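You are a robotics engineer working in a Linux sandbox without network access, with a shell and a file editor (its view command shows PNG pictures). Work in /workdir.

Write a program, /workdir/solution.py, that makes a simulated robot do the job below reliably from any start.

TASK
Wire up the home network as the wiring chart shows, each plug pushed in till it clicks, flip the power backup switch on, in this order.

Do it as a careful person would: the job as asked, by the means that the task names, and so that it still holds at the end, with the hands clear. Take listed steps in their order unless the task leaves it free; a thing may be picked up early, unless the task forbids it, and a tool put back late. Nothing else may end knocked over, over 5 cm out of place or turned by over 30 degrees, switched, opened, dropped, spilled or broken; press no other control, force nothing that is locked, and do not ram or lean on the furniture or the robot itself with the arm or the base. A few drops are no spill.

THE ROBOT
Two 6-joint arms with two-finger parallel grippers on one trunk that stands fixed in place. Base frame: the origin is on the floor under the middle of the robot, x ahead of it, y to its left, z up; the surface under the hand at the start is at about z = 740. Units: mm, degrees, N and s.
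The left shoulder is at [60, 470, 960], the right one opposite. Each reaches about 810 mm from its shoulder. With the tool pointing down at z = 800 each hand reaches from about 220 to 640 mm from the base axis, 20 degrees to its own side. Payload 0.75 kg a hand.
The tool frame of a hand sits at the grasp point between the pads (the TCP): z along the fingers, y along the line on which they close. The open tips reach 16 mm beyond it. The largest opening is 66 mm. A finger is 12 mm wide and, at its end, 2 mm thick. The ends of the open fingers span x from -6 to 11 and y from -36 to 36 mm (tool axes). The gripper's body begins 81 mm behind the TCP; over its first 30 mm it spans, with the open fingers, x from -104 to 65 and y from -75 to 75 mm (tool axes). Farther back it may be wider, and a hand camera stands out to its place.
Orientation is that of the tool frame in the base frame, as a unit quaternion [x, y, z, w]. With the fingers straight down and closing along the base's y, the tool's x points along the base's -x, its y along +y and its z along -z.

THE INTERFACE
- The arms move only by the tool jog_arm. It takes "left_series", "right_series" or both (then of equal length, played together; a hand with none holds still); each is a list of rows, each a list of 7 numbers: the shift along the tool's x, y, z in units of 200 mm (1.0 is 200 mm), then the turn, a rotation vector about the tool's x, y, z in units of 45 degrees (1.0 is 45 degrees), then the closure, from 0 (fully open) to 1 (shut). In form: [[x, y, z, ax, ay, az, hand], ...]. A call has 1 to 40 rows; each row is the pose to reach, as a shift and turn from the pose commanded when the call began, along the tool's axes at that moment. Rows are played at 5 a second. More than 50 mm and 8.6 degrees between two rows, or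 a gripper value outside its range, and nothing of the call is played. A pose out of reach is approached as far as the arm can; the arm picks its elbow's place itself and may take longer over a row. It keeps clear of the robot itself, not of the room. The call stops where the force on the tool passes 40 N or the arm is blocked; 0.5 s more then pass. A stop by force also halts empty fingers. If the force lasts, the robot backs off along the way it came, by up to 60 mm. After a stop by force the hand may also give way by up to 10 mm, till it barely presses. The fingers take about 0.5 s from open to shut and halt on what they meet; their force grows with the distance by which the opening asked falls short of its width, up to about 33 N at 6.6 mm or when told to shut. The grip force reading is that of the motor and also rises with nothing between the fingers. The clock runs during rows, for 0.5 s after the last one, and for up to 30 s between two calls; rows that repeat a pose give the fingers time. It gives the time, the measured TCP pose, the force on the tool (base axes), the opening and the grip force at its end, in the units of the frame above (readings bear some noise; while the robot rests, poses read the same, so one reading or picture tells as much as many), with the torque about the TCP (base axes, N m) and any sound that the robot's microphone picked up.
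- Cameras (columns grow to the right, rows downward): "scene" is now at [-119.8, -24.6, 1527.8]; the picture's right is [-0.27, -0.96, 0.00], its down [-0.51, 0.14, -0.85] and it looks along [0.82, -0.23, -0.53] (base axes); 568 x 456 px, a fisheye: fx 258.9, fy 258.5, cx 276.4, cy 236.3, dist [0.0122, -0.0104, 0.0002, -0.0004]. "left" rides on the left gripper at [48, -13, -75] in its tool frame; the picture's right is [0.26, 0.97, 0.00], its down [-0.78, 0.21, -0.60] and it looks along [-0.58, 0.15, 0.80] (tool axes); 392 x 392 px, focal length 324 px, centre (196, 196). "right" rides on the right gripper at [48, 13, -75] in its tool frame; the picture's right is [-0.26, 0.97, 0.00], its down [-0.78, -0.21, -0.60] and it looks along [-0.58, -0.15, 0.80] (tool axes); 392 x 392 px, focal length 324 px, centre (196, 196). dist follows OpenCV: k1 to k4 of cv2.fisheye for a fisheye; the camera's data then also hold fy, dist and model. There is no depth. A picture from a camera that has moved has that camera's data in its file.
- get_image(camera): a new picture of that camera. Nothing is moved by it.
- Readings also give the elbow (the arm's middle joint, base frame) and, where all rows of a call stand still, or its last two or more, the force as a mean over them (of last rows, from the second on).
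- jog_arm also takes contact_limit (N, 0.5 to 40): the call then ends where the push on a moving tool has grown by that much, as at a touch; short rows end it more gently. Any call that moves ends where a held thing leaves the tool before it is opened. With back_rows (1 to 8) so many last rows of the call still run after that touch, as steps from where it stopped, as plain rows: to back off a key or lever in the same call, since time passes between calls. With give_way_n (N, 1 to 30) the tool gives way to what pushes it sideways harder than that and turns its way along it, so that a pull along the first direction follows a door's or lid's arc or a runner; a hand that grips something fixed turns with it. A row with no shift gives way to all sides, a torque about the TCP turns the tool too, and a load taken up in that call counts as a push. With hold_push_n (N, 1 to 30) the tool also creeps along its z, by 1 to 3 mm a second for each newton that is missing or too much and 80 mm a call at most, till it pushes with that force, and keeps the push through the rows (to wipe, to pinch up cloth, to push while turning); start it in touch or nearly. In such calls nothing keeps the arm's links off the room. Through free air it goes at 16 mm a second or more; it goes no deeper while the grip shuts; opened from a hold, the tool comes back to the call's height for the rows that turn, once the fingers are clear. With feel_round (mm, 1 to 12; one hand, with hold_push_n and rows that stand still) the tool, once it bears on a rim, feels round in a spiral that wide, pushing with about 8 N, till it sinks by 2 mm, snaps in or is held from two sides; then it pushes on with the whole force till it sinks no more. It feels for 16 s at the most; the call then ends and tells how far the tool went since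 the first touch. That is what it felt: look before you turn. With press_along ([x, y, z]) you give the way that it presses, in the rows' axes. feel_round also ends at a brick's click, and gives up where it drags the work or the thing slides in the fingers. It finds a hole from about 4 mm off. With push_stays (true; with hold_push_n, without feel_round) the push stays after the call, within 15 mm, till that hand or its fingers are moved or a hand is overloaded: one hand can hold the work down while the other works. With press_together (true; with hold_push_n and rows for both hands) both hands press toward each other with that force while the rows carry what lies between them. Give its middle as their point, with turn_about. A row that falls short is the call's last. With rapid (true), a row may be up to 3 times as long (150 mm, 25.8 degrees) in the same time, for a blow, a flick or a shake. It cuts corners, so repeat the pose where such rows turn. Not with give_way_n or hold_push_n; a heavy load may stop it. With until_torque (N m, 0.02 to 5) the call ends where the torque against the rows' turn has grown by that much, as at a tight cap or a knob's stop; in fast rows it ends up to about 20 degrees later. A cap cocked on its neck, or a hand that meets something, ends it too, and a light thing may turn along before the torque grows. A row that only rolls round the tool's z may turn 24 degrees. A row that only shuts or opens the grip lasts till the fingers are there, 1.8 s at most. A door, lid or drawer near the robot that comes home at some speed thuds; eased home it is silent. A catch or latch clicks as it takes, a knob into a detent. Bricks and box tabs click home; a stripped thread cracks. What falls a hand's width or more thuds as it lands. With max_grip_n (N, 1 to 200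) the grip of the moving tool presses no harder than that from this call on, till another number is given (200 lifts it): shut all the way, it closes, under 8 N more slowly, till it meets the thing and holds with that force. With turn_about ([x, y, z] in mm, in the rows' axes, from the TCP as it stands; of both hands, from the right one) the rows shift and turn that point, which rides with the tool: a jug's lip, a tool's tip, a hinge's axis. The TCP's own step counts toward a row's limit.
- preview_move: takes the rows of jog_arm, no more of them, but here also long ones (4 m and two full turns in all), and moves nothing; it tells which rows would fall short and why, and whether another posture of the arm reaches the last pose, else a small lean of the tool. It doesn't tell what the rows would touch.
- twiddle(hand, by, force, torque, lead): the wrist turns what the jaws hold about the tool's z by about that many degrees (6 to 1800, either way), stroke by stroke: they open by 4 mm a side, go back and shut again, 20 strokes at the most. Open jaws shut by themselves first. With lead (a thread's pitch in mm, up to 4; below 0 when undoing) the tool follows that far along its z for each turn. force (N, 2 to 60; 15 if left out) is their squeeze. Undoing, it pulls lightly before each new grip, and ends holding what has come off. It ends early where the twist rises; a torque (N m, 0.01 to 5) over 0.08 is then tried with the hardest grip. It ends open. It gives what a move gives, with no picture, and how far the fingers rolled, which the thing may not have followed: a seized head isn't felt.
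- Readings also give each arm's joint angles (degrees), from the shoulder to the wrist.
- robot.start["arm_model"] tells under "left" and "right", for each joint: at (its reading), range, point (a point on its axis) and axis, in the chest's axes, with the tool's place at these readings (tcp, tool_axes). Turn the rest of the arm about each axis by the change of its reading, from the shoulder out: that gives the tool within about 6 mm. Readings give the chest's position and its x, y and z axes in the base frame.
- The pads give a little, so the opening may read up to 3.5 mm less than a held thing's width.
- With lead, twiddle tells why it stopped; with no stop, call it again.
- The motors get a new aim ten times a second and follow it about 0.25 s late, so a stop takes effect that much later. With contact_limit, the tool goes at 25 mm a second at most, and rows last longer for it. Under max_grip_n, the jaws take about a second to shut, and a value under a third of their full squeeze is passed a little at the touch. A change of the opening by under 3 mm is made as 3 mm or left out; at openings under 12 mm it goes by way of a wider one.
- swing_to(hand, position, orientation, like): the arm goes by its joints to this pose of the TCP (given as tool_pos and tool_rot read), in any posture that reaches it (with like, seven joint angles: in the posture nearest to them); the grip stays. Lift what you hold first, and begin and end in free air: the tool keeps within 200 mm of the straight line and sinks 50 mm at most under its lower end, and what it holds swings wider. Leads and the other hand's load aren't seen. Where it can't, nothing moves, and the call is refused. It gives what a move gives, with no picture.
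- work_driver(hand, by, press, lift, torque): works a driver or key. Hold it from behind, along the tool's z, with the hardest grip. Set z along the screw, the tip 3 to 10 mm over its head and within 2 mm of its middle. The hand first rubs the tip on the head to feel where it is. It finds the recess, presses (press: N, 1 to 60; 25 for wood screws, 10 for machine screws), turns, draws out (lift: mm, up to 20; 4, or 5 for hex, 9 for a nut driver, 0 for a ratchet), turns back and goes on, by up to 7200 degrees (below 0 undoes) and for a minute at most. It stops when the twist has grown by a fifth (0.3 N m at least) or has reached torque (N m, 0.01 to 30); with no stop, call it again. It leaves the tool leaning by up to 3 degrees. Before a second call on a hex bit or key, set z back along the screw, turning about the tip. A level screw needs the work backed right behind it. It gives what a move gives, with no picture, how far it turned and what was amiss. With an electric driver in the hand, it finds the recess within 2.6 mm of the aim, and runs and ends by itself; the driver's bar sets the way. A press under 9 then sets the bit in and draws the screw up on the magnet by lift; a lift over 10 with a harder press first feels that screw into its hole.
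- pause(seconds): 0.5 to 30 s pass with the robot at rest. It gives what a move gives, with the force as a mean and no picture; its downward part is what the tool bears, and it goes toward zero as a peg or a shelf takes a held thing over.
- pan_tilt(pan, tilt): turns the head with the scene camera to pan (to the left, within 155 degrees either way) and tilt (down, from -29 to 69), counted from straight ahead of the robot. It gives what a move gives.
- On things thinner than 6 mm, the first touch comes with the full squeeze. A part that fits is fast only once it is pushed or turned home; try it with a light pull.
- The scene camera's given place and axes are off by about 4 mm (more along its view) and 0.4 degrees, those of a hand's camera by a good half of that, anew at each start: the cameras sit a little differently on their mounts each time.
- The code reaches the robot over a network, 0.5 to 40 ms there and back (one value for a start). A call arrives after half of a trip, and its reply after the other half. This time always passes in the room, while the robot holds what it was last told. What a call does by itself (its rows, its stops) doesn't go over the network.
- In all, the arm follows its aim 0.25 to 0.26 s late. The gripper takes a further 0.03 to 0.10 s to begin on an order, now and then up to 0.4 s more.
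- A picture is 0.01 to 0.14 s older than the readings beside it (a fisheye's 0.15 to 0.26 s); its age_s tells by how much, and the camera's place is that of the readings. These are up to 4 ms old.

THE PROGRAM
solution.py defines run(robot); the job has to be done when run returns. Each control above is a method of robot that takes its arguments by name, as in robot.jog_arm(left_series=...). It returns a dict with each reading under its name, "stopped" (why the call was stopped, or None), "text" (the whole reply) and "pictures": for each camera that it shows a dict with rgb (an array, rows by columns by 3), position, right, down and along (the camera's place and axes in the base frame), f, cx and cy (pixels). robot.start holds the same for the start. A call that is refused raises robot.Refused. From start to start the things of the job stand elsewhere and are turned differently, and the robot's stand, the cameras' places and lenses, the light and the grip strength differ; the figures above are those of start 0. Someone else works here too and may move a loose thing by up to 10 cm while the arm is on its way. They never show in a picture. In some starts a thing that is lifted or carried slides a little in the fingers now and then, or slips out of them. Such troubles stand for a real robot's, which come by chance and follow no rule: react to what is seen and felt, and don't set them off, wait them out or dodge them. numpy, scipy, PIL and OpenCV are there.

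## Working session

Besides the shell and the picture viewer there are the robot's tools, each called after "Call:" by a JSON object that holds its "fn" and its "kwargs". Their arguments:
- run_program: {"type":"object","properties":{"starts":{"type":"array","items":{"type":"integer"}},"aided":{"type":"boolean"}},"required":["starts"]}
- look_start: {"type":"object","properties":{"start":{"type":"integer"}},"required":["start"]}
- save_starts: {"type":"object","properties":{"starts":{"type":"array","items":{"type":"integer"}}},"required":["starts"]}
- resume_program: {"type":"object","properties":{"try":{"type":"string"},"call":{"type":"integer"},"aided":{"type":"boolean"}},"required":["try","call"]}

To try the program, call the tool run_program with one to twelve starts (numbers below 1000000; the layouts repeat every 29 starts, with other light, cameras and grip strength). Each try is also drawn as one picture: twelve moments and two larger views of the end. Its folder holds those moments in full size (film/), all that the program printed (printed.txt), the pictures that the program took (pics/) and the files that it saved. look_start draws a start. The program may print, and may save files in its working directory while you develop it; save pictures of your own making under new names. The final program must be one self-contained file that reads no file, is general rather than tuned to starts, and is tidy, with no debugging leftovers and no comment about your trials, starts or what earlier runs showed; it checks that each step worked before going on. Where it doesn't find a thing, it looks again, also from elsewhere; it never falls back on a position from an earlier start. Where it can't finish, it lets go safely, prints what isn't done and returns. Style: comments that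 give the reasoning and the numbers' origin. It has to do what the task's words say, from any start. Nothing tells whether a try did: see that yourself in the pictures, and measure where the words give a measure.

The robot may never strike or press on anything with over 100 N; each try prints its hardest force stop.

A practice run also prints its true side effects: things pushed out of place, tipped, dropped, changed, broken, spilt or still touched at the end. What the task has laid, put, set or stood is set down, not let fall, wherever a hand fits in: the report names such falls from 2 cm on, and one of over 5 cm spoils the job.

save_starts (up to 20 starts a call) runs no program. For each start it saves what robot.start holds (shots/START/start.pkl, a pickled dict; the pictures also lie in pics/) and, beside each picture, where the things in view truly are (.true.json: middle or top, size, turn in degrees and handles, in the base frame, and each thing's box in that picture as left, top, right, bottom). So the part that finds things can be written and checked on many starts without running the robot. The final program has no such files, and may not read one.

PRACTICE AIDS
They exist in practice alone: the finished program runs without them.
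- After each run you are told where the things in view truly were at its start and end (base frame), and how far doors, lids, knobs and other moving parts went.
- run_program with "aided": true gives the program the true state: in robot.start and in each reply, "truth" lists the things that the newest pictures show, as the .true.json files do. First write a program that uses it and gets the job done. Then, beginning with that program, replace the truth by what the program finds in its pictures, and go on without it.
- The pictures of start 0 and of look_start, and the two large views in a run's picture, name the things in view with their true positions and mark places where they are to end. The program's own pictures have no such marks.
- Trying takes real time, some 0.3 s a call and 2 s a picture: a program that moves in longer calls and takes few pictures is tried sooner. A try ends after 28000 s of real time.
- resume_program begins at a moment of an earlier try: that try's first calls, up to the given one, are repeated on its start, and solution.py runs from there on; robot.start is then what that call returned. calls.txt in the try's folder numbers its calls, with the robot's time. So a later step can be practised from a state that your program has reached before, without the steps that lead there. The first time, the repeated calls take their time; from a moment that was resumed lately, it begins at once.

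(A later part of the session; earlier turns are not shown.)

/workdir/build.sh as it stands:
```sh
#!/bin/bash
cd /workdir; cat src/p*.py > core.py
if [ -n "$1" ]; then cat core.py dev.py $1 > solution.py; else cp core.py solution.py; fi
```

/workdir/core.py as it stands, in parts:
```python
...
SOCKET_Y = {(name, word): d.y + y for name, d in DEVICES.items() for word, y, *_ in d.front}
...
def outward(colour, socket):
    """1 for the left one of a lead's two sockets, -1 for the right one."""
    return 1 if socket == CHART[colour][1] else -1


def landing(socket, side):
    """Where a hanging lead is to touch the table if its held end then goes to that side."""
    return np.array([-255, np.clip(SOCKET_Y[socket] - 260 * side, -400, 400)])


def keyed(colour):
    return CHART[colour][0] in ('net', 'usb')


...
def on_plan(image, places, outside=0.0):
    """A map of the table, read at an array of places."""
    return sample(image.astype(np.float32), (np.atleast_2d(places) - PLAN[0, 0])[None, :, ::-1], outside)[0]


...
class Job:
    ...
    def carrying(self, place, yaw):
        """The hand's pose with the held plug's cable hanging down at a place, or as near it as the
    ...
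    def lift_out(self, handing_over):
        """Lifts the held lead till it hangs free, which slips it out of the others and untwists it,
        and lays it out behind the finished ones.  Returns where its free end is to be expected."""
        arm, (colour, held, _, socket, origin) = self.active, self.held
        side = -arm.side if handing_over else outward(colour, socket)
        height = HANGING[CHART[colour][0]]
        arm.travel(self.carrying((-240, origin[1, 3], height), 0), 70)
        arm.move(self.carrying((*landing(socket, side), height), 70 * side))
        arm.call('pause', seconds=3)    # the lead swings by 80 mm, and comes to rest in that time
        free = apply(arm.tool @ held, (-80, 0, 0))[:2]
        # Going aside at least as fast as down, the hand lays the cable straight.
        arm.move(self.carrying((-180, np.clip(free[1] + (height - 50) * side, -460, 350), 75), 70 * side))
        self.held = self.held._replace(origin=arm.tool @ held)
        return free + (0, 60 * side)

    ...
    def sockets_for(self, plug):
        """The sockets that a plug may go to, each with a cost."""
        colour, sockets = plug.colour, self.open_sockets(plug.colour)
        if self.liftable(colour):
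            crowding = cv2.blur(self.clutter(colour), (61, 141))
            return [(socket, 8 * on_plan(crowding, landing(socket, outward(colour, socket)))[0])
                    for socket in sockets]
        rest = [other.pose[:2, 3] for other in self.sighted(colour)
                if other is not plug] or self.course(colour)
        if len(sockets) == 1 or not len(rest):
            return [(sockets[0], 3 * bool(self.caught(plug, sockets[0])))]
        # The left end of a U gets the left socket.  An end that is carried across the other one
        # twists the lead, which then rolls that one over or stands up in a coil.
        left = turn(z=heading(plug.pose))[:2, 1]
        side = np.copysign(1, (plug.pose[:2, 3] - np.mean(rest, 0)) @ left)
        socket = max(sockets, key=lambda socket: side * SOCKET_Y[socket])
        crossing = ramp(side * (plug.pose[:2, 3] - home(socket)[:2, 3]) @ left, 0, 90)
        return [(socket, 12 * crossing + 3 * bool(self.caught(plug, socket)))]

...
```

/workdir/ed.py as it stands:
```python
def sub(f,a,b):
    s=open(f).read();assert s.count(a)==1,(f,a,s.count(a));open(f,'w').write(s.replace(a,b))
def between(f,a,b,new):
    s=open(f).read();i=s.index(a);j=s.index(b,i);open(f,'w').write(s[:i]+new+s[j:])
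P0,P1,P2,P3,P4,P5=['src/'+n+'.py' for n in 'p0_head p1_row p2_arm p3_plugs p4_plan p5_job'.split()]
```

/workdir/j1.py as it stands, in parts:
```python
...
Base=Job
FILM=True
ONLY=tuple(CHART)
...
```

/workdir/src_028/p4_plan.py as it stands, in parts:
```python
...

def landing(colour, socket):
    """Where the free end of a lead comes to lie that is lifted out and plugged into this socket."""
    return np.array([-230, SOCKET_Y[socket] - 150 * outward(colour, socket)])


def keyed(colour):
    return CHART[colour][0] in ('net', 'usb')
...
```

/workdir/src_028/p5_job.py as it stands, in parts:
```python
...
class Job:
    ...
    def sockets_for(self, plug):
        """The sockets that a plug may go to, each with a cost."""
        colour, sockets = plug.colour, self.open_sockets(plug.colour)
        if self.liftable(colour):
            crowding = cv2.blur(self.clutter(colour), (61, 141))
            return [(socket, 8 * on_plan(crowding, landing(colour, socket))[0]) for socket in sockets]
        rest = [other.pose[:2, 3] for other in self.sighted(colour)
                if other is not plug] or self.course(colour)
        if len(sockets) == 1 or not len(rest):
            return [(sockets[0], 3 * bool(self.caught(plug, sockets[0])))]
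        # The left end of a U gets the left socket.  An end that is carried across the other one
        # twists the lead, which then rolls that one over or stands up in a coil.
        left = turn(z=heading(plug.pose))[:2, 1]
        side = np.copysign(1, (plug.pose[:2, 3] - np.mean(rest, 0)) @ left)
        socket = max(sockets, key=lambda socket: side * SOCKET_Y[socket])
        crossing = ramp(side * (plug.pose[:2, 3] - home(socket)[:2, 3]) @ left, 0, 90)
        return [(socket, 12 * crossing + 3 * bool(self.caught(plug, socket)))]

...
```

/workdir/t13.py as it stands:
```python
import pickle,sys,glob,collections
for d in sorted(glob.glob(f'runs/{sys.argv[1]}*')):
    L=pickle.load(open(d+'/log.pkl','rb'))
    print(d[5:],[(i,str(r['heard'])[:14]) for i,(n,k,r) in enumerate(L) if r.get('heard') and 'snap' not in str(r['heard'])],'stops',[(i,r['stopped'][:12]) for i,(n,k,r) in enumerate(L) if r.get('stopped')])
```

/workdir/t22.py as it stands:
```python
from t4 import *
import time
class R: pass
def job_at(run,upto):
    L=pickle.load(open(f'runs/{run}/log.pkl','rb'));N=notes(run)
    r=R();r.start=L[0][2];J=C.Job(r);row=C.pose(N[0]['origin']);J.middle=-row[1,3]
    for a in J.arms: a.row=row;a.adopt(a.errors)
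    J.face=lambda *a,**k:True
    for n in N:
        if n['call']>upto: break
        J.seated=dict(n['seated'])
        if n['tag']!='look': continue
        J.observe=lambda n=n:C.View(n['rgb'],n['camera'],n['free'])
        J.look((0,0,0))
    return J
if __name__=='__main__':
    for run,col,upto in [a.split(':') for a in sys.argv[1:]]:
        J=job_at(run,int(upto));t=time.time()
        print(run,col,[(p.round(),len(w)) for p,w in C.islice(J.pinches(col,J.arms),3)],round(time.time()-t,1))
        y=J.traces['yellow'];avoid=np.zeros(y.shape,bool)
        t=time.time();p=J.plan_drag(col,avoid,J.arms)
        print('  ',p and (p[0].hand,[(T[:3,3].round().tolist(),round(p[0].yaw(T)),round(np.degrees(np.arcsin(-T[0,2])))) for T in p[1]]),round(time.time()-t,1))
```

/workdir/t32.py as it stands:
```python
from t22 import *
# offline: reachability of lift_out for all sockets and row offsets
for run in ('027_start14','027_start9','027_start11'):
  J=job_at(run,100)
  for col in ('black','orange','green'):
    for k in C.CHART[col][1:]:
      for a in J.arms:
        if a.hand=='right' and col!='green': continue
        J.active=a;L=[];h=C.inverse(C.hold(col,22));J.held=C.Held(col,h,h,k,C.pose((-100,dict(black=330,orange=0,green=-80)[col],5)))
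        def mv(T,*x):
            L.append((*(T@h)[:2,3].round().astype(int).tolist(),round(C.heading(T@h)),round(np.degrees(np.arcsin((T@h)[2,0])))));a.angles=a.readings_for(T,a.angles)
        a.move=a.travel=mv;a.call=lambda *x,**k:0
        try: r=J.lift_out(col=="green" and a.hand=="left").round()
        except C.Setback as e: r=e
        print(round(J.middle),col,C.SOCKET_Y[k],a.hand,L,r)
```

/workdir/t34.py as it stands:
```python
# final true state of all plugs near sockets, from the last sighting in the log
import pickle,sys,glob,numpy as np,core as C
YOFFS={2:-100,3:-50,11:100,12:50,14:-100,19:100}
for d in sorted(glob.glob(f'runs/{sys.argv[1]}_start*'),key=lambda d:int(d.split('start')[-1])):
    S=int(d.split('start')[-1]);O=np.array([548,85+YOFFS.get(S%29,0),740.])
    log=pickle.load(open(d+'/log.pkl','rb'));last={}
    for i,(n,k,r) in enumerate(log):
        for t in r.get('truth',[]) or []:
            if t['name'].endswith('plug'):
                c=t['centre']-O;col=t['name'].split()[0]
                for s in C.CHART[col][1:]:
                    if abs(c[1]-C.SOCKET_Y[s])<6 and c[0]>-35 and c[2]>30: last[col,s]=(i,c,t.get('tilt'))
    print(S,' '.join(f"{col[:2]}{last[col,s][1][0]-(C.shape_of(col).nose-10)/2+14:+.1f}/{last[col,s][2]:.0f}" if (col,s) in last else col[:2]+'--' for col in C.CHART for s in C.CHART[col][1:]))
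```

```bash
cd /workdir && cat > e_a.py <<'EOF'
from ed import *
sub(P5,'''        side = -arm.side if handing_over else outward(colour, socket)
''','''        side, touchdown = outward(colour, socket), landing(colour, socket)
        if handing_over:                # to the other arm
            side, touchdown[1] = -arm.side, self.middle + 150 * arm.side
''')
sub(P5,"self.carrying((*landing(socket, side), height)","self.carrying((*touchdown, height)")
sub(P5,'''            return [(socket, 8 * on_plan(crowding, landing(socket, outward(colour, socket)))[0])
                    for socket in sockets]''','''            return [(socket, 8 * on_plan(crowding, landing(colour, socket))[0]) for socket in sockets]''')
between(P4,'def landing(','def keyed(','''def landing(colour, socket):
    """Where the free end of a hanging lead is to touch the table, if the other goes to this socket."""
    return np.array([-255, np.clip(SOCKET_Y[socket] - 260 * outward(colour, socket), -400, 400)])


''')
EOF
python e_a.py && sed -i 's/^FILM=True/FILM=False/' j1.py && ./build.sh j1.py && python t32.py | grep left | grep green
```

```text
15 green -219 left [(-190, 20, 0, 40), (-228, 90, -70, 0), (-163, -202, -70, 40)] [-255.  105.]
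15 green -392.5 left [(-190, 20, 0, 40), (-228, 90, -70, 0), (-163, -202, -70, 40)] [-255.  105.]
-85 green -219 left [(-190, -80, 0, 40), (-228, -10, -70, 0), (-163, -302, -70, 40)] [-255.    5.]
-85 green -392.5 left [(-190, -80, 0, 40), (-228, -10, -70, 0), (-163, -302, -70, 40)] [-255.    5.]
-185 green -219 left [(-175, -80, 0, 20), (-228, -110, -70, 0), (-163, -402, -70, 40)] [-255.  -95.]
-185 green -392.5 left [(-175, -80, 0, 20), (-228, -110, -70, 0), (-163, -402, -70, 40)] [-255.  -95.]
```

Call:
{"fn": "run_program", "kwargs": {"starts": [9,3,18,16,11,2,19,1], "aided": true}}

```text
start 9: the program ran to its end; ended at 1327 s after 908 calls; force stops 0; side effects: none; picture: runs/030_start9/film.png
truly, at the start (base frame, mm): yellow network lead middle [306.0, 147.0, 743.0]; yellow network plug middle [420.0, 219.0, 746.0], turned -71.0 degrees; yellow network plug middle [440.0, 160.0, 746.0], turned -71.0 degrees; orange power lead middle [406.0, 29.0, 743.0]; orange power plug middle [474.0, 100.0, 746.0], turned -62.0 degrees; orange power plug middle [503.0, 46.0, 746.0], turned -62.0 degrees; black power lead middle [433.0, 486.0, 743.0]; blue network lead middle [324.0, -141.0, 743.0]; blue network plug middle [434.0, -138.0, 746.0], turned -105.0 degrees; blue network plug middle [418.0, -198.0, 746.0], turned -106.0 degrees; purple usb lead middle [377.0, -228.0, 743.0]; green audio lead middle [388.0, -100.0, 746.0]; green audio plug middle [474.0, -21.0, 745.0], turned -56.0 degrees; green audio plug middle [509.0, -72.0, 745.0], turned -56.0 degrees; power backup switch middle [606.0, 245.0, 811.0], turned to -11.0 degrees (shut -11.0, open 11.0)
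truly, at the end (base frame, mm): yellow network lead middle [428.0, 244.0, 761.0]; orange power lead middle [442.0, 307.0, 763.0]; orange power plug middle [533.0, 270.0, 779.0], turned -90.0 degrees; black power lead middle [440.0, 190.0, 770.0]; blue network lead middle [433.0, 9.0, 761.0]; purple usb lead middle [444.0, -175.0, 766.0]; green audio lead middle [492.0, -242.0, 760.0]; power backup switch middle [606.0, 245.0, 811.0], turned to 11.0 degrees (shut -11.0, open 11.0); memory module middle [400.0, -615.0, 769.0], turned -90.0 degrees; memory module middle [444.0, -615.0, 769.0], turned -90.0 degrees; blue tape gun middle [412.0, 614.0, 769.0], turned 10.0 degrees; network card middle [484.0, -612.0, 778.0], turned -90.0 degrees; graphics card middle [540.0, -614.0, 782.0], turned -90.0 degrees; slotted foam holder middle [518.0, -615.0, 754.0], turned -90.0 degrees; disk drive middle [588.0, -615.0, 786.0], turned -90.0 degrees; disk drive middle [634.0, -615.0, 786.0], turned -90.0 degrees
truly, parts that move: power backup switch turns from -11 (shut) to 11 (open) degrees: -11 at the start, -11 to 11 on the way, 11 at the end
green lead: the fingers closed to 0.0 mm on the cable
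green lead: the fingers closed to 0.0 mm on the cable
All leads are plugged in and the switch is on.

start 3: the program ran to its end; ended at 1005 s after 693 calls; force stops 0; side effects: net green lead a is still touched; picture: runs/030_start3/film.png
truly, at the start (base frame, mm): yellow network lead middle [316.0, 170.0, 743.0]; yellow network plug middle [448.0, 197.0, 746.0], turned -92.0 degrees; yellow network plug middle [447.0, 135.0, 746.0], turned -92.0 degrees; orange power lead middle [416.0, -25.0, 743.0]; orange power plug middle [477.0, 52.0, 746.0], turned -56.0 degrees; orange power plug middle [511.0, 1.0, 746.0], turned -56.0 degrees; black power lead middle [385.0, 285.0, 743.0]; black power plug middle [480.0, 313.0, 746.0], turned -92.0 degrees; black power plug middle [478.0, 251.0, 746.0], turned -92.0 degrees; blue network lead middle [413.0, -236.0, 744.0]; blue network plug middle [510.0, -222.0, 746.0], turned -111.0 degrees; blue network plug middle [520.0, -291.0, 746.0], turned -103.0 degrees; purple usb lead middle [265.0, -336.0, 743.0]; purple usb plug middle [367.0, -300.0, 745.0], turned -87.0 degrees; purple usb plug middle [370.0, -362.0, 745.0], turned -87.0 degrees; green audio lead middle [385.0, -176.0, 744.0]
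truly, at the end (base frame, mm): yellow network lead middle [427.0, 200.0, 758.0]; yellow network plug middle [535.0, 57.0, 780.0], turned -91.0 degrees; orange power lead middle [441.0, 256.0, 767.0]; orange power plug middle [534.0, 220.0, 780.0], turned -90.0 degrees; black power lead middle [442.0, 135.0, 763.0]; blue network lead middle [432.0, -42.0, 768.0]; blue network plug middle [535.0, 13.0, 781.0], turned -90.0 degrees; purple usb lead middle [434.0, -203.0, 762.0]; green audio lead middle [258.0, 8.0, 780.0]; green audio plug middle [403.0, 48.0, 802.0], turned 92.0 degrees; blue tape gun middle [412.0, 564.0, 769.0], turned 10.0 degrees; wiring chart middle [797.0, -33.0, 923.0], turned -91.0 degrees
truly, parts that move: power backup switch turns from -11 (shut) to 11 (open) degrees: -11 at the start, -11 to -11 on the way, -11 at the end
Setback: the robot refused a call: row 2 steps farther than a row can; nothing moved
Setback: the robot refused a call: row 2 steps farther than a row can; nothing moved
Setback: the robot refused a call: row 2 steps farther than a row can; nothing moved
Stopped: the robot refused a call: row 2 steps farther than a row can; nothing moved
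Setback: the robot refused a call: row 2 steps farther than a row can; nothing moved
The hand could not be withdrawn: the robot refused a call: row 2 steps farther than a row can; nothing moved
Not done: green lead to mini computer AUDIO, green lead to desk speaker IN, power backup switch

start 18: the program ran to its end; ended at 1456 s after 974 calls; force stops 0; side effects: none; picture: runs/030_start18/film.png
truly, at the start (base frame, mm): yellow network lead middle [369.0, 235.0, 743.0]; yellow network plug middle [502.0, 213.0, 746.0], turned -113.0 degrees; yellow network plug middle [478.0, 155.0, 746.0], turned -113.0 degrees; orange power lead middle [390.0, 8.0, 744.0]; orange power plug middle [439.0, 86.0, 746.0], turned -53.0 degrees; orange power plug middle [491.0, 41.0, 746.0], turned -60.0 degrees; black power lead middle [373.0, 345.0, 743.0]; black power plug middle [446.0, 412.0, 746.0], turned -66.0 degrees; black power plug middle [472.0, 356.0, 746.0], turned -66.0 degrees; blue network lead middle [339.0, -147.0, 743.0]; blue network plug middle [450.0, -140.0, 746.0], turned -103.0 degrees; blue network plug middle [436.0, -201.0, 746.0], turned -103.0 degrees; purple usb lead middle [356.0, -255.0, 743.0]; purple usb plug middle [465.0, -256.0, 745.0], turned -107.0 degrees; purple usb plug middle [446.0, -316.0, 745.0], turned -107.0 degrees; green audio lead middle [326.0, -4.0, 743.0]
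truly, at the end (base frame, mm): yellow network lead middle [427.0, 248.0, 757.0]; orange power lead middle [441.0, 303.0, 770.0]; orange power plug middle [534.0, 270.0, 780.0], turned -90.0 degrees; black power lead middle [442.0, 185.0, 765.0]; blue network lead middle [433.0, 9.0, 761.0]; purple usb lead middle [437.0, -171.0, 767.0]; green audio lead middle [443.0, -226.0, 771.0]; green audio plug middle [536.0, -307.0, 780.0], turned 90.0 degrees; power backup switch middle [606.0, 245.0, 811.0], turned to 11.0 degrees (shut -11.0, open 11.0); memory module middle [400.0, -615.0, 769.0], turned -90.0 degrees; blue tape gun middle [412.0, 614.0, 769.0], turned 10.0 degrees; memory module middle [444.0, -615.0, 769.0], turned -90.0 degrees; network card middle [484.0, -612.0, 778.0], turned -90.0 degrees; graphics card middle [540.0, -614.0, 782.0], turned -90.0 degrees; slotted foam holder middle [518.0, -615.0, 754.0], turned -90.0 degrees; disk drive middle [588.0, -615.0, 786.0], turned -90.0 degrees
truly, parts that move: power backup switch turns from -11 (shut) to 11 (open) degrees: -11 at the start, -11 to 11 on the way, 11 at the end
green lead: the fingers closed to 0.0 mm on the cable
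All leads are plugged in and the switch is on.

start 16: the program ran to its end; ended at 1459 s after 993 calls; force stops 2, the hardest at 50 N; side effects: none; picture: runs/030_start16/film.png
truly, at the start (base frame, mm): yellow network lead middle [349.0, 262.0, 744.0]; yellow network plug middle [475.0, 287.0, 746.0], turned -95.0 degrees; yellow network plug middle [484.0, 229.0, 746.0], turned -93.0 degrees; orange power lead middle [435.0, 53.0, 743.0]; orange power plug middle [499.0, 34.0, 746.0], turned -92.0 degrees; orange power plug middle [497.0, -28.0, 746.0], turned -92.0 degrees; black power lead middle [361.0, 337.0, 744.0]; black power plug middle [434.0, 406.0, 746.0], turned -64.0 degrees; black power plug middle [458.0, 349.0, 746.0], turned -64.0 degrees; blue network lead middle [271.0, -195.0, 744.0]; blue network plug middle [359.0, -121.0, 746.0], turned -60.0 degrees; blue network plug middle [359.0, -157.0, 747.0], turned -46.0 degrees; purple usb lead middle [311.0, -254.0, 744.0]; purple usb plug middle [420.0, -238.0, 745.0], turned -95.0 degrees; purple usb plug middle [408.0, -290.0, 745.0], turned -93.0 degrees; green audio lead middle [298.0, 37.0, 743.0]
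truly, at the end (base frame, mm): yellow network lead middle [428.0, 252.0, 757.0]; orange power lead middle [504.0, 341.0, 780.0]; orange power plug middle [534.0, 270.0, 780.0], turned -91.0 degrees; black power lead middle [450.0, 181.0, 764.0]; blue network lead middle [436.0, -13.0, 765.0]; purple usb lead middle [440.0, -126.0, 766.0]; green audio lead middle [446.0, -225.0, 769.0]; green audio plug middle [536.0, -307.0, 780.0], turned -90.0 degrees; power backup switch middle [606.0, 245.0, 811.0], turned to 11.0 degrees (shut -11.0, open 11.0); memory module middle [400.0, -615.0, 769.0], turned -90.0 degrees; blue tape gun middle [412.0, 614.0, 769.0], turned 10.0 degrees; memory module middle [444.0, -615.0, 769.0], turned -90.0 degrees; network card middle [484.0, -612.0, 778.0], turned -90.0 degrees; graphics card middle [540.0, -614.0, 782.0], turned -90.0 degrees; slotted foam holder middle [518.0, -615.0, 754.0], turned -90.0 degrees; disk drive middle [588.0, -615.0, 786.0], turned -90.0 degrees
truly, parts that move: power backup switch turns from -11 (shut) to 11 (open) degrees: -11 at the start, -11 to 11 on the way, 11 at the end
orange lead: the fingers closed to 10.5 mm on the cable
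orange lead: the fingers closed to 0.0 mm on the cable
All leads are plugged in and the switch is on.

start 11: the program ran to its end; ended at 1441 s after 960 calls; force stops 1, the hardest at 58 N; side effects: none; picture: runs/030_start11/film.png
truly, at the start (base frame, mm): yellow network lead middle [316.0, 356.0, 743.0]; yellow network plug middle [451.0, 356.0, 746.0], turned -101.0 degrees; yellow network plug middle [437.0, 296.0, 746.0], turned -104.0 degrees; orange power lead middle [328.0, 133.0, 747.0]; orange power plug middle [355.0, 235.0, 746.0], turned -32.0 degrees; orange power plug middle [427.0, 169.0, 746.0], turned -53.0 degrees; black power lead middle [428.0, 418.0, 743.0]; black power plug middle [500.0, 486.0, 746.0], turned -65.0 degrees; black power plug middle [527.0, 430.0, 746.0], turned -65.0 degrees; blue network lead middle [333.0, -9.0, 743.0]; blue network plug middle [444.0, -4.0, 746.0], turned -104.0 degrees; blue network plug middle [429.0, -65.0, 746.0], turned -104.0 degrees; purple usb lead middle [412.0, -163.0, 743.0]; purple usb plug middle [519.0, -144.0, 745.0], turned -97.0 degrees; purple usb plug middle [512.0, -206.0, 745.0], turned -97.0 degrees; green audio lead middle [327.0, 136.0, 743.0]
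truly, at the end (base frame, mm): yellow network lead middle [427.0, 348.0, 757.0]; orange power lead middle [450.0, 411.0, 767.0]; orange power plug middle [534.0, 370.0, 780.0], turned -90.0 degrees; black power lead middle [441.0, 285.0, 764.0]; blue network lead middle [431.0, 112.0, 769.0]; purple usb lead middle [434.0, -52.0, 761.0]; green audio lead middle [435.0, -107.0, 775.0]; power backup switch middle [606.0, 345.0, 811.0], turned to 11.0 degrees (shut -11.0, open 11.0); memory module middle [400.0, -515.0, 769.0], turned -90.0 degrees; memory module middle [444.0, -515.0, 769.0], turned -90.0 degrees; network card middle [484.0, -512.0, 778.0], turned -90.0 degrees; graphics card middle [540.0, -514.0, 782.0], turned -90.0 degrees; slotted foam holder middle [518.0, -515.0, 754.0], turned -90.0 degrees; disk drive middle [588.0, -515.0, 786.0], turned -90.0 degrees; disk drive middle [634.0, -515.0, 786.0], turned -90.0 degrees; blue tape gun middle [412.0, 714.0, 769.0], turned 10.0 degrees
truly, parts that move: power backup switch turns from -11 (shut) to 11 (open) degrees: -11 at the start, -11 to 11 on the way, 11 at the end
orange lead: the fingers closed to 11.9 mm on the cable
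All leads are plugged in and the switch is on.

start 2: the program ran to its end; ended at 1292 s after 903 calls; force stops 0; side effects: none; picture: runs/030_start2/film.png
truly, at the start (base frame, mm): yellow network lead middle [334.0, 132.0, 743.0]; yellow network plug middle [469.0, 127.0, 746.0], turned -106.0 degrees; yellow network plug middle [452.0, 67.0, 746.0], turned -106.0 degrees; orange power lead middle [413.0, 3.0, 743.0]; orange power plug middle [511.0, 14.0, 746.0], turned -102.0 degrees; orange power plug middle [499.0, -47.0, 746.0], turned -102.0 degrees; black power lead middle [419.0, 359.0, 743.0]; black power plug middle [517.0, 369.0, 746.0], turned -103.0 degrees; black power plug middle [504.0, 309.0, 746.0], turned -103.0 degrees; blue network lead middle [324.0, -277.0, 743.0]; blue network plug middle [430.0, -245.0, 746.0], turned -90.0 degrees; blue network plug middle [430.0, -307.0, 746.0], turned -90.0 degrees; purple usb lead middle [404.0, -394.0, 743.0]; purple usb plug middle [495.0, -335.0, 745.0], turned -74.0 degrees; purple usb plug middle [513.0, -395.0, 745.0], turned -74.0 degrees; green audio lead middle [387.0, -126.0, 743.0]
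truly, at the end (base frame, mm): yellow network lead middle [425.0, 145.0, 760.0]; orange power lead middle [452.0, 193.0, 766.0]; orange power plug middle [534.0, 170.0, 780.0], turned -90.0 degrees; black power lead middle [451.0, 92.0, 762.0]; blue network lead middle [433.0, -97.0, 759.0]; purple usb lead middle [434.0, -252.0, 761.0]; purple usb plug middle [533.0, -315.0, 779.0], turned -91.0 degrees; green audio lead middle [427.0, -319.0, 761.0]; green audio plug middle [536.0, -407.0, 780.0], turned -90.0 degrees; power backup switch middle [606.0, 145.0, 811.0], turned to 11.0 degrees (shut -11.0, open 11.0); blue tape gun middle [412.0, 514.0, 769.0], turned 10.0 degrees; memory module middle [400.0, -715.0, 769.0], turned -90.0 degrees; memory module middle [444.0, -715.0, 769.0], turned -90.0 degrees; network card middle [484.0, -712.0, 778.0], turned -90.0 degrees; graphics card middle [540.0, -714.0, 782.0], turned -90.0 degrees; brown carton back bottom flap middle [289.0, 765.0, 751.0], turned to 0.0 degrees (shut 90.0, open 0.0)
truly, parts that move: power backup switch turns from -11 (shut) to 11 (open) degrees: -11 at the start, -11 to 11 on the way, 11 at the end; brown carton back bottom flap turns from 90 (shut) to 0 (open) degrees: 0 at the start, 0 to 0 on the way, 0 at the end; brown carton back wall turns from 90 (shut) to 0 (open) degrees: 178 at the start, 178 to 178 on the way, 178 at the end; brown carton right bottom flap turns from 90 (shut) to 0 (open) degrees: -0 at the start, -0 to -0 on the way, -0 at the end; brown carton back top flap turns from 90 (shut) to 0 (open) degrees: 0 at the start, 0 to 0 on the way, 0 at the end
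orange lead: the fingers closed to 0.0 mm on the cable
All leads are plugged in and the switch is on.

start 19: the program ran to its end; ended at 1112 s after 758 calls; force stops 0; side effects: none; picture: runs/030_start19/film.png
truly, at the start (base frame, mm): yellow network lead middle [354.0, 322.0, 743.0]; yellow network plug middle [489.0, 319.0, 746.0], turned -105.0 degrees; yellow network plug middle [473.0, 259.0, 746.0], turned -105.0 degrees; orange power lead middle [370.0, 131.0, 743.0]; orange power plug middle [465.0, 161.0, 746.0], turned -54.0 degrees; black power lead middle [429.0, 503.0, 743.0]; black power plug middle [508.0, 564.0, 746.0], turned -70.0 degrees; black power plug middle [529.0, 505.0, 746.0], turned -70.0 degrees; blue network lead middle [367.0, -15.0, 743.0]; blue network plug middle [476.0, 2.0, 746.0], turned -98.0 degrees; blue network plug middle [468.0, -60.0, 746.0], turned -98.0 degrees; purple usb lead middle [278.0, -166.0, 743.0]; purple usb plug middle [377.0, -121.0, 745.0], turned -82.0 degrees; purple usb plug middle [386.0, -183.0, 745.0], turned -82.0 degrees; green audio lead middle [291.0, 68.0, 744.0]; green audio plug middle [389.0, 139.0, 746.0], turned -68.0 degrees
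truly, at the end (base frame, mm): blue network lead middle [431.0, 109.0, 768.0]; blue network plug middle [535.0, 55.0, 781.0], turned -92.0 degrees; purple usb lead middle [434.0, -53.0, 762.0]; green audio lead middle [298.0, -6.0, 743.0]; green audio plug middle [330.0, 128.0, 745.0], turned -29.0 degrees; green audio plug middle [422.0, 25.0, 745.0], turned -53.0 degrees; memory module middle [400.0, -515.0, 769.0], turned -90.0 degrees; memory module middle [444.0, -515.0, 769.0], turned -90.0 degrees; network card middle [484.0, -512.0, 778.0], turned -90.0 degrees; graphics card middle [540.0, -514.0, 782.0], turned -90.0 degrees; slotted foam holder middle [518.0, -515.0, 754.0], turned -90.0 degrees; disk drive middle [588.0, -515.0, 786.0], turned -90.0 degrees; disk drive middle [634.0, -515.0, 786.0], turned -90.0 degrees; wiring chart middle [790.0, 144.0, 923.0], turned -88.0 degrees
truly, parts that move: power backup switch turns from -11 (shut) to 11 (open) degrees: -11 at the start, -11 to -11 on the way, -11 at the end
etback: the robot refused a call: row 7 steps farther than a row can; nothing moved
Setback: the robot refused a call: row 7 steps farther than a row can; nothing moved
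Setback: the robot refused a call: row 7 steps farther than a row can; nothing moved
Setback: the robot refused a call: row 7 steps farther than a row can; nothing moved
Setback: the robot refused a call: row 7 steps farther than a row can; nothing moved
Setback: the robot refused a call: row 7 steps farther than a row can; nothing moved
Setback: the robot refused a call: row 7 steps farther than a row can; nothing moved
Setback: the robot refused a call: row 7 steps farther than a row can; nothing moved
Setback: the robot refused a call: row 7 steps farther than a row can; nothing moved
Setback: the robot refused a call: row 7 steps farther than a row can; nothing moved
Setback: the robot refused a call: row 7 steps farther than a row can; nothing moved
Setback: the robot refused a call: row 7 steps farther than a row can; nothing moved
Setback: the robot refused a call: row 7 steps farther than a row can; nothing moved
Setback: the robot refused a call: row 7 steps farther than a row can; nothing moved
Setback: the robot refused a call: row 7 steps farther than a row can; nothing moved
Setback: the robot refused a call: row 7 steps farther than a row can; nothing moved
Setback: the robot refused a call: row 7 steps farther than a row can; nothing moved
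Setback: the robot refused a call: row 7 steps farther than a row can; nothing moved
Setback: the robot refused a call: row 7 steps farther than a row can; nothing moved
Setback: the robot refused a call: row 7 steps farther than a row can; nothing moved
Setback: the robot refused a call: row 7 steps farther than a row can; nothing moved
Setback: the robot refused a call: row 7 steps farther than a row can; nothing moved
Setback: the robot refused a call: row 7 steps farther than a row can; nothing moved
Setback: the robot refused a call: row 7 steps farther than a row can; nothing moved
Setback: the robot refused a call: row 7 steps farther than a row can; nothing moved
Setback: the robot refused a call: row 7 steps farther than a row can; nothing moved
Setback: the robot refused a call: row 7 steps farther than a row can; nothing moved
The hand could not be withdrawn: the robot refused a call: row 12 steps farther than a row can; nothing moved
Not done: green lead to mini computer AUDIO, green lead to desk speaker IN, power backup switch

start 1: the program ran to its end; ended at 1482 s after 987 calls; force stops 0; side effects: none; picture: runs/030_start1/film.png
truly, at the start (base frame, mm): yellow network lead middle [300.0, 190.0, 743.0]; yellow network plug middle [422.0, 249.0, 746.0], turned -78.0 degrees; yellow network plug middle [435.0, 188.0, 746.0], turned -78.0 degrees; orange power lead middle [364.0, 115.0, 743.0]; orange power plug middle [456.0, 150.0, 746.0], turned -87.0 degrees; orange power plug middle [459.0, 88.0, 746.0], turned -87.0 degrees; black power lead middle [386.0, 343.0, 743.0]; black power plug middle [469.0, 396.0, 746.0], turned -76.0 degrees; black power plug middle [484.0, 336.0, 746.0], turned -76.0 degrees; blue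 network lead middle [330.0, -161.0, 743.0]; blue network plug middle [441.0, -163.0, 746.0], turned -107.0 degrees; blue network plug middle [422.0, -222.0, 746.0], turned -107.0 degrees; purple usb lead middle [392.0, -340.0, 743.0]; purple usb plug middle [475.0, -270.0, 745.0], turned -66.0 degrees; purple usb plug middle [500.0, -327.0, 745.0], turned -66.0 degrees; green audio lead middle [304.0, -13.0, 743.0]
truly, at the end (base frame, mm): yellow network lead middle [428.0, 242.0, 755.0]; orange power lead middle [450.0, 300.0, 768.0]; orange power plug middle [534.0, 270.0, 780.0], turned -89.0 degrees; black power lead middle [441.0, 187.0, 763.0]; blue network lead middle [433.0, 9.0, 761.0]; purple usb lead middle [434.0, -156.0, 760.0]; green audio lead middle [447.0, -235.0, 771.0]; power backup switch middle [606.0, 245.0, 811.0], turned to 11.0 degrees (shut -11.0, open 11.0); memory module middle [400.0, -615.0, 769.0], turned -90.0 degrees; memory module middle [444.0, -615.0, 769.0], turned -90.0 degrees; blue tape gun middle [412.0, 614.0, 769.0], turned 10.0 degrees; network card middle [484.0, -612.0, 778.0], turned -90.0 degrees; graphics card middle [540.0, -614.0, 782.0], turned -90.0 degrees; slotted foam holder middle [518.0, -615.0, 754.0], turned -90.0 degrees; disk drive middle [588.0, -615.0, 786.0], turned -90.0 degrees; disk drive middle [634.0, -615.0, 786.0], turned -90.0 degrees
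truly, parts that move: power backup switch turns from -11 (shut) to 11 (open) degrees: -11 at the start, -11 to 11 on the way, 11 at the end
All leads are plugged in and the switch is on.
```

```bash
cd /workdir && python tr.py 030 -a | cut -c1-230 | grep -v "^   \[[0-9]*\] \(yellow\|blue\|purple\).* H$" | grep -v "SWITCH\|SWEEP 0 n=12"; python t13.py 030; python t34.py 030
```

```text
030_start1 [986] H 12 m 0 b 2
   [184] black [-63 252] yaw 15 x0.0 left p22 66 room [14 14] cov 0 end 1 [15 0 5] lay LIFT (-228, 251, -70, 0) (-153, -59, -70, 0) [-253 266] H
   [242] black [-186 224] yaw 83 x0.0 left p22 135 room [14 7] cov 0 end 2 [83 1 4] H
   [296] orange [-89 3] yaw -2 x0.0 left p22 256 room [14 14] cov 0 end 1 [-2 1 2] lay LIFT (-228, 71, 70, 0) (-153, 379, 70, 0) [-254 54] H
   [354] orange [-329 173] yaw -166 x0.0 left p34 185 room [14 14] cov 3 end 2 [-167 -2 0] b H
   [418] blue [-109 -248] yaw -18 x0.0 right p26 None room [14 14] cov 0 end 1 [-18 2 -2] lay [-170 -48] 56
   [514] SWEEP blue 0 n=5
   [700] green [-138 -152] yaw -12 x0.0 right p22 -219 room [14 14] cov 0 end 1 [-12 2 -3] lay LIFT (-228, -325, 70, 0) (-158, 27, 70, -20) [-254 -344] H
   [783] DRAG swings green from call 760 [(-306, -358, 169)] [[-206, -369], [-238, -221]] -> []
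   [783] SWEEP green 0 n=0
   [824] SWEEP green -40 n=0
   [891] DRAG swings green from call 867 [] [[-275, -228], [-211, -90]] -> [(-248, -18, 103)]
   [894] green [-249 -18] yaw 103 x0.0 right p22 -392.5 room [14 14] cov 0 end 2 [103 1 -12] H
   [966] CHECK gr-0.1/0.92 pu0.3/0.96 gr1.3/0.97 pu1.7/0.94 bl1.6/0.94 bl1.0/0.98 ye-0.4/0.96 bl0.4/0.82 bl-0.1/0.85 or0.8/0.96 or0.4/1.00 ye-0.0/0.98 12
030_start2 [902] H 12 m 3 b 0
   [193] black [-44 324] yaw -12 x0.2 left p22 135 room [14 9] cov 0 end 1 [-12 1 4] lay LIFT (-205, -25, 0, -40) (-153, 356, 70, 0) [-266 31] H
   [254] black [-186 82] yaw -143 x0.0 left p30 66 room [14 14] cov 0 end 2 [-142 4 4] m H
   [329] orange [-48 -32] yaw -12 x0.0 left p43 256 room [14 14] cov 0 end 1 [-12 0 3] lay LIFT (-190, -4, 0, -20) (-153, 380, 70, 0) [-266 55] H
   [388] SWEEP orange 0 n=7
   [409] DRAG swings orange from call 394 [(-316, 244, 165)] [[-261, 230], [-203, 370]] -> [(-314, 246, 164)]
   [434] DRAG swings orange from call 410 [(-314, 246, 164)] [[-267, 234], [-205, 377]] -> [(-135, 411, 75)]
   [437] orange [-137 412] yaw 76 x0.0 left p22 185 room [14 14] cov 0 end 2 [76 1 1] m H
   [728] green [-43 -128] yaw -23 x0.0 right p22 -219 room [14 4] cov 5 end 1 [-24 1 -2] lay LIFT (-228, -325, 70, 0) (-153, 42, 70, 0) [-254 -343] H
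   [794] green [-221 -336] yaw -83 x0.0 right p22 -392.5 room [14 14] cov 0 end 2 [-83 -1 -3] m H
   [883] CHECK gr0.1/0.90 pu-0.3/0.99 gr0.2/0.94 pu0.4/0.98 bl-1.4/0.91 bl1.3/0.97 ye0.4/0.95 bl1.8/0.84 bl2.0/0.88 or0.8/0.89 or0.5/0.94 ye-1.9/0.95 12
030_start3 [687] H 10 m 2 b 0
   [187] black [-69 216] yaw -1 x0.0 left p22 66 room [14 14] cov 0 end 1 [-2 1 3] lay LIFT (-228, 251, -70, 0) (-153, -58, -70, 0) [-255 267] H
   [248] black [-174 225] yaw 72 x0.0 left p22 135 room [14 5] cov 0 end 2 [72 2 5] H
   [299] orange [-71 17] yaw 34 x0.0 left p22 256 room [0 3] cov 6 end 1 [34 1 0] lay LIFT (-190, -4, 0, -20) (-153, 381, 70, 0) [-267 56] H
   [357] orange [-201 104] yaw -94 x0.0 left p22 185 room [14 14] cov 0 end 2 [-93 1 11] H
   [663] green [-59 -119] yaw -14 x0.0 right p22 None room [14 0] cov 0 end 1 [-14 1 -5] lay LIFT (-228, -114, 70, 0) (-163, 152, 70, -40) [-254 -130] lay [-140 -144] -69 lay [-140 -144] -69 lay [-140 -144] -69
030_start9 [907] H 12 m 2 b 0
   [184] black [-49 325] yaw -31 x0.0 left p22 66 room [14 6] cov 0 end 1 [-31 2 5] lay LIFT (-228, 251, -70, 0) (-153, -59, -70, 0) [-254 266] H
   [246] black [-191 226] yaw 88 x0.0 left p22 135 room [14 14] cov 0 end 2 [88 1 4] H
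   [298] orange [-74 16] yaw 28 x0.0 left p22 256 room [8 14] cov 0 end 1 [29 2 0] lay LIFT (-228, 71, 70, 0) (-153, 381, 70, 0) [-253 56] H
   [354] orange [-133 57] yaw -78 x0.0 left p22 185 room [1 14] cov 0 end 2 [-76 14 10] H
   [428] DRAG purple from call 400 right off [(-234, -276, 66), (-247, -270, 66), (-252, -390, 107)] -> [(-100, -314, 13), (-69, -380, 14)]
   [431] blue [-115 -223] yaw -16 x0.0 right p26 None room [3 14] cov 0 end 1 [-15 3 0] lay [-130 -96] 9
   [725] green [-78 -95] yaw 18 x0.0 right p22 -219 room [14 14] cov 0 end 1 [19 -2 3] lay LIFT (-228, -325, 70, 0) (-158, 30, 70, -20) [-252 -341] H
   [798] DRAG swings green from call 782 [(-290, -315, 157)] [[-230, -335], [-234, -185]] -> [(-292, -318, 154)]
   [817] DRAG swings green from call 799 [(-292, -318, 154)] [[-238, -339], [-241, -182]] -> [(-296, -322, 155)]
   [820] green [-296 -322] yaw 154 x0.0 right p22 -392.5 room [14 14] cov 0 end 2 [154 0 -10] H
   [889] CHECK gr-0.3/0.89 pu-0.0/0.96 gr1.1/0.97 pu1.2/0.94 bl1.2/0.91 bl1.2/0.97 ye0.3/0.94 bl-0.0/0.81 bl0.2/0.82 or-0.1/0.95 or0.6/0.98 ye-0.1/0.99 12
030_start11 [959] H 12 m 2 b 1
   [188] black [-21 245] yaw 25 x0.0 left p22 66 room [14 14] cov 0 end 1 [26 0 5] lay LIFT (-228, 251, -70, 0) (-153, -58, -70, 0) [-253 267] H
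   [245] black [-180 228] yaw 79 x0.0 left p22 135 room [14 8] cov 0 end 2 [79 0 6] H
   [297] orange [-193 53] yaw 58 x0.0 left p22 185 room [14 14] cov 0 end 1 [58 2 -2] lay LIFT (-228, 325, -70, 0) (-153, 18, -70, 0) [-254 343] m H
   [401] DRAG swings orange from call 376 [(-318, 184, -162)] [[-270, 201], [-213, 63]] -> [(-217, 30, -110)]
   [419] DRAG swings orange from call 402 [(-217, 30, -110)] [[-216, 29], [-123, -26]] -> [(-215, 29, -109)]
   [422] orange [-216 27] yaw -109 x0.0 left p22 256 room [14 14] cov 0 end 2 [-108 2 1] H
   [613] purple [-28 -330] yaw -7 x0.0 right p26 None room [14 14] cov 0 end 1 [-6 1 0] lay [-130 -176] 23
   [774] green [-103 -53] yaw -16 x0.0 left p26 None room [14 14] cov 0 end 1 [-16 2 1] lay LIFT (-228, -111, -70, 0) (-139, -362, -35, -40) [-256 -98] lay [-150 -152] 55
   [810] green [-269 -92] yaw 114 x0.0 right p22 -392.5 room [14 14] cov 0 end 1 [114 -1 -1] lay LIFT (-205, -182, 0, -40) (-153, -535, -70, 0) [-265 -242] H
   [868] green [-276 -257] yaw 67 x0.0 right p10 None room [14 14] cov 0 end 2 [65 18 -4] H
   [939] CHECK gr0.9/0.95 pu0.2/0.96 gr1.1/0.94 pu1.3/0.93 bl1.8/0.92 bl0.1/0.99 ye0.2/0.96 bl0.5/0.83 bl0.1/0.81 or0.5/0.97 or0.5/0.98 ye0.1/0.99 12
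030_start16 [992] H 12 m 2 b 3
   [194] black [-108 297] yaw 34 x0.0 left p22 66 room [14 14] cov 0 end 1 [35 1 3] lay LIFT (-228, 251, -70, 0) (-153, -60, -70, 0) [-252 265] b H
   [267] black [-147 155] yaw 110 x0.0 left p22 135 room [14 14] cov 0 end 2 [110 -1 6] b H
   [329] orange [-48 -51] yaw -1 x0.0 left p22 185 room [14 14] cov 0 end 1 [-1 0 2] lay LIFT (-228, 325, -70, 0) (-153, 15, -70, 0) [-254 341] H
   [393] SWEEP orange 0 n=7
   [416] DRAG swings orange from call 398 [(-261, 228, -128)] [[-264, 225], [-222, 82]] -> [(-259, 225, -127)]
   [435] DRAG swings orange from call 417 [(-259, 225, -127)] [[-258, 229], [-220, 90]] -> [(-253, 219, -123)]
   [439] orange [-254 218] yaw -123 x0.0 left p22 256 room [14 14] cov 0 end 2 [-122 2 2] H
   [569] blue [-57 -96] yaw 15 x0.0 right p26 None room [14 14] cov 0 end 2 [15 0 -2] lay [-140 8] 61
   [777] green [-145 -103] yaw -13 x0.0 right p22 -219 room [2 0] cov 5 end 1 [-14 2 2] lay LIFT (-228, -325, 70, 0) (-158, 27, 70, -20) [-253 -344] H
   [859] DRAG swings green from call 836 [(-302, -347, 171)] [[-215, -361], [-239, -211]] -> [(-326, -194, 153)]
   [884] DRAG swings green from call 860 [(-326, -194, 153)] [[-272, -219], [-206, -85]] -> [(-235, -35, 112)]
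   [887] green [-236 -34] yaw 113 x0.0 right p22 -392.5 room [14 14] cov 0 end 2 [111 3 -10] b H
   [975] CHECK gr-0.1/0.96 pu0.1/0.98 gr1.2/0.99 pu0.9/0.95 bl1.0/0.96 bl0.9/0.95 ye0.1/0.96 bl0.7/0.81 bl0.6/0.84 or0.4/0.93 or-1.9/0.99 ye0.6/0.98 12
030_start18 [973] H 12 m 2 b 2
   [48] SWEEP 0 n=11
   [191] black [-76 271] yaw 24 x0.0 left p22 66 room [9 14] cov 0 end 1 [25 0 3] lay LIFT (-228, 251, -70, 0) (-153, -58, -70, 0) [-253 267] H
   [248] black [-181 212] yaw 76 x0.0 left p22 135 room [14 0] cov 0 end 2 [77 2 5] H
   [300] orange [-56 -44] yaw 30 x0.0 right p26 None room [14 14] cov 0 end 1 [30 0 -3] lay LIFT (-228, -157, 70, 0) (-163, 125, 70, -40) [-254 -172] lay [-260 80] 84
   [348] orange [-287 71] yaw 31 x0.0 left p14 185 room [14 14] cov 0 end 1 [32 3 0] lay LIFT (-228, 325, -70, 0) (-153, 17, -70, 0) [-252 342] H
   [405] orange [-234 287] yaw 110 x0.0 left p22 256 room [14 14] cov 0 end 2 [110 -1 4] b H
   [474] blue [-100 -226] yaw -13 x0.0 right p26 None room [14 14] cov 0 end 1 [-13 2 -3] lay [-130 -88] 16
   [741] green [-146 -156] yaw -30 x0.0 right p22 -219 room [14 4] cov 0 end 1 [-31 3 1] lay LIFT (-228, -325, 70, 0) (-158, 27, 70, -20) [-256 -344] b m H
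   [861] DRAG swings green from call 837 [(-308, -336, 173)] [[-224, -347], [-237, -196]] -> [(-316, -152, 145)]
   [882] DRAG swings green from call 862 [(-316, -152, 145)] [[-267, -187], [-178, -65]] -> [(-315, -152, 136)]
   [885] green [-314 -152] yaw 136 x0.0 right p22 -392.5 room [14 14] cov 0 end 2 [136 -2 -12] H
   [954] CHECK gr0.1/0.96 pu-0.1/0.98 gr0.8/0.97 pu0.6/0.96 bl0.7/0.96 bl0.8/0.96 ye-0.1/0.97 bl0.6/0.82 bl0.4/0.85 or0.7/0.94 or0.8/0.99 ye0.3/0.98 12
030_start19 [723] H 10 m 1 b 0
   [189] black [-40 379] yaw 20 x0.0 left p22 66 room [14 14] cov 0 end 1 [20 1 2] lay LIFT (-228, 251, -70, 0) (-153, -57, -70, 0) [-254 268] H
   [249] black [-321 128] yaw 178 x0.0 left p34 135 room [14 14] cov 0 end 2 [178 -2 3] H
   [301] orange [-83 -24] yaw 36 x0.0 left p22 256 room [14 14] cov 0 end 1 [37 1 1] lay LIFT (-228, 71, 70, 0) (-153, 381, 70, 0) [-254 56] H
   [365] SWEEP orange 0 n=7
   [372] orange [-309 167] yaw -172 x0.0 left p30 185 room [14 14] cov 0 end 2 [-172 1 1] H
   [691] green [-136 -101] yaw -18 x0.0 left p26 None room [14 3] cov 0 end 1 [-17 -1 0] lay LIFT (-228, -108, -70, 0) (-163, -399, -70, -40) [-254 -92] lay [-130 -160] 37 lay [-130 -160] 37
   [722] SWEEP green 0
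   [723] SWEEP green 0
   [723] CHECK 10
   [723] CHECK 10
   [723] CHECK 10
   [723] CHECK 10
   [723] CHECK 10
   [723] CHECK 10
   [723] CHECK 10
   [723] CHECK 10
   [723] CHECK 10
   [723] CHECK 10
   [723] CHECK 10
   [723] CHECK 10
   [723] CHECK 10
   [723] CHECK 10
   [723] CHECK 10
   [723] CHECK 10
   [723] CHECK 10
   [723] CHECK 10
   [723] CHECK 10
   [723] CHECK 10
   [723] CHECK 10
   [723] CHECK 10
   [723] CHECK 10
   [723] CHECK 10
   [723] CHECK 10
   [723] CHECK 10
   [723] CHECK 10
   [723] CHECK 10
   [723] CHECK 10
   [723] CHECK 10
   [723] CHECK 10
   [723] CHECK 10
030_start1 [(982, 'click')] stops []
030_start11 [(955, 'click')] stops [(413, 'stopped in r')]
030_start16 [(988, 'click')] stops [(425, 'stopped in r'), (427, 'stopped in r')]
030_start18 [(969, 'click')] stops []
030_start19 [] stops []
030_start2 [(898, 'click')] stops []
030_start3 [] stops []
030_start9 [(903, 'click')] stops []
1 ye-0.5/91 ye-0.5/91 bl-1.0/93 bl+0.0/91 or+0.0/91 or+0.0/89 bl-0.5/91 bl-0.5/91 pu-0.5/91 pu-0.5/92 gr+0.0/90 gr+0.0/91
2 ye-1.5/91 ye-0.5/90 bl+0.0/92 bl+0.0/91 or+0.0/92 or+0.0/91 bl-0.5/91 bl-3.5/90 pu-0.5/92 pu-0.5/92 gr+0.0/90 gr+0.0/89
3 ye-0.5/91 ye-0.5/90 bl+0.0/91 bl+0.0/91 or+0.0/90 or+0.0/91 bl+0.5/90 bl-0.5/90 pu-0.5/92 pu+0.5/91 gr-- gr--
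9 ye-0.5/91 ye-0.5/89 bl+0.0/92 bl-1.0/91 or+0.0/91 or-1.0/93 bl-0.5/91 bl-0.5/91 pu-0.5/91 pu-0.5/91 gr+0.0/90 gr+0.0/90
11 ye-0.5/90 ye-0.5/90 bl+0.0/91 bl-1.0/91 or+0.0/92 or+0.0/91 bl-2.5/88 bl-0.5/88 pu-0.5/91 pu-0.5/92 gr+0.0/91 gr+0.0/90
16 ye-0.5/90 ye-0.5/90 bl+0.0/91 bl+0.0/90 or-3.0/86 or+0.0/90 bl-1.5/88 bl-0.5/88 pu-0.5/90 pu-0.5/91 gr+0.0/90 gr+0.0/91
18 ye-0.5/91 ye-0.5/90 bl+0.0/90 bl+0.0/91 or+0.0/89 or+0.0/90 bl-0.5/91 bl-0.5/92 pu-0.5/91 pu-0.5/90 gr+0.0/90 gr+0.0/90
19 ye+0.5/90 ye-0.5/90 bl+0.0/90 bl-1.0/93 or-1.0/93 or+0.0/90 bl-0.5/91 bl-0.5/88 pu-0.5/91 pu-0.5/91 gr-- gr--
```

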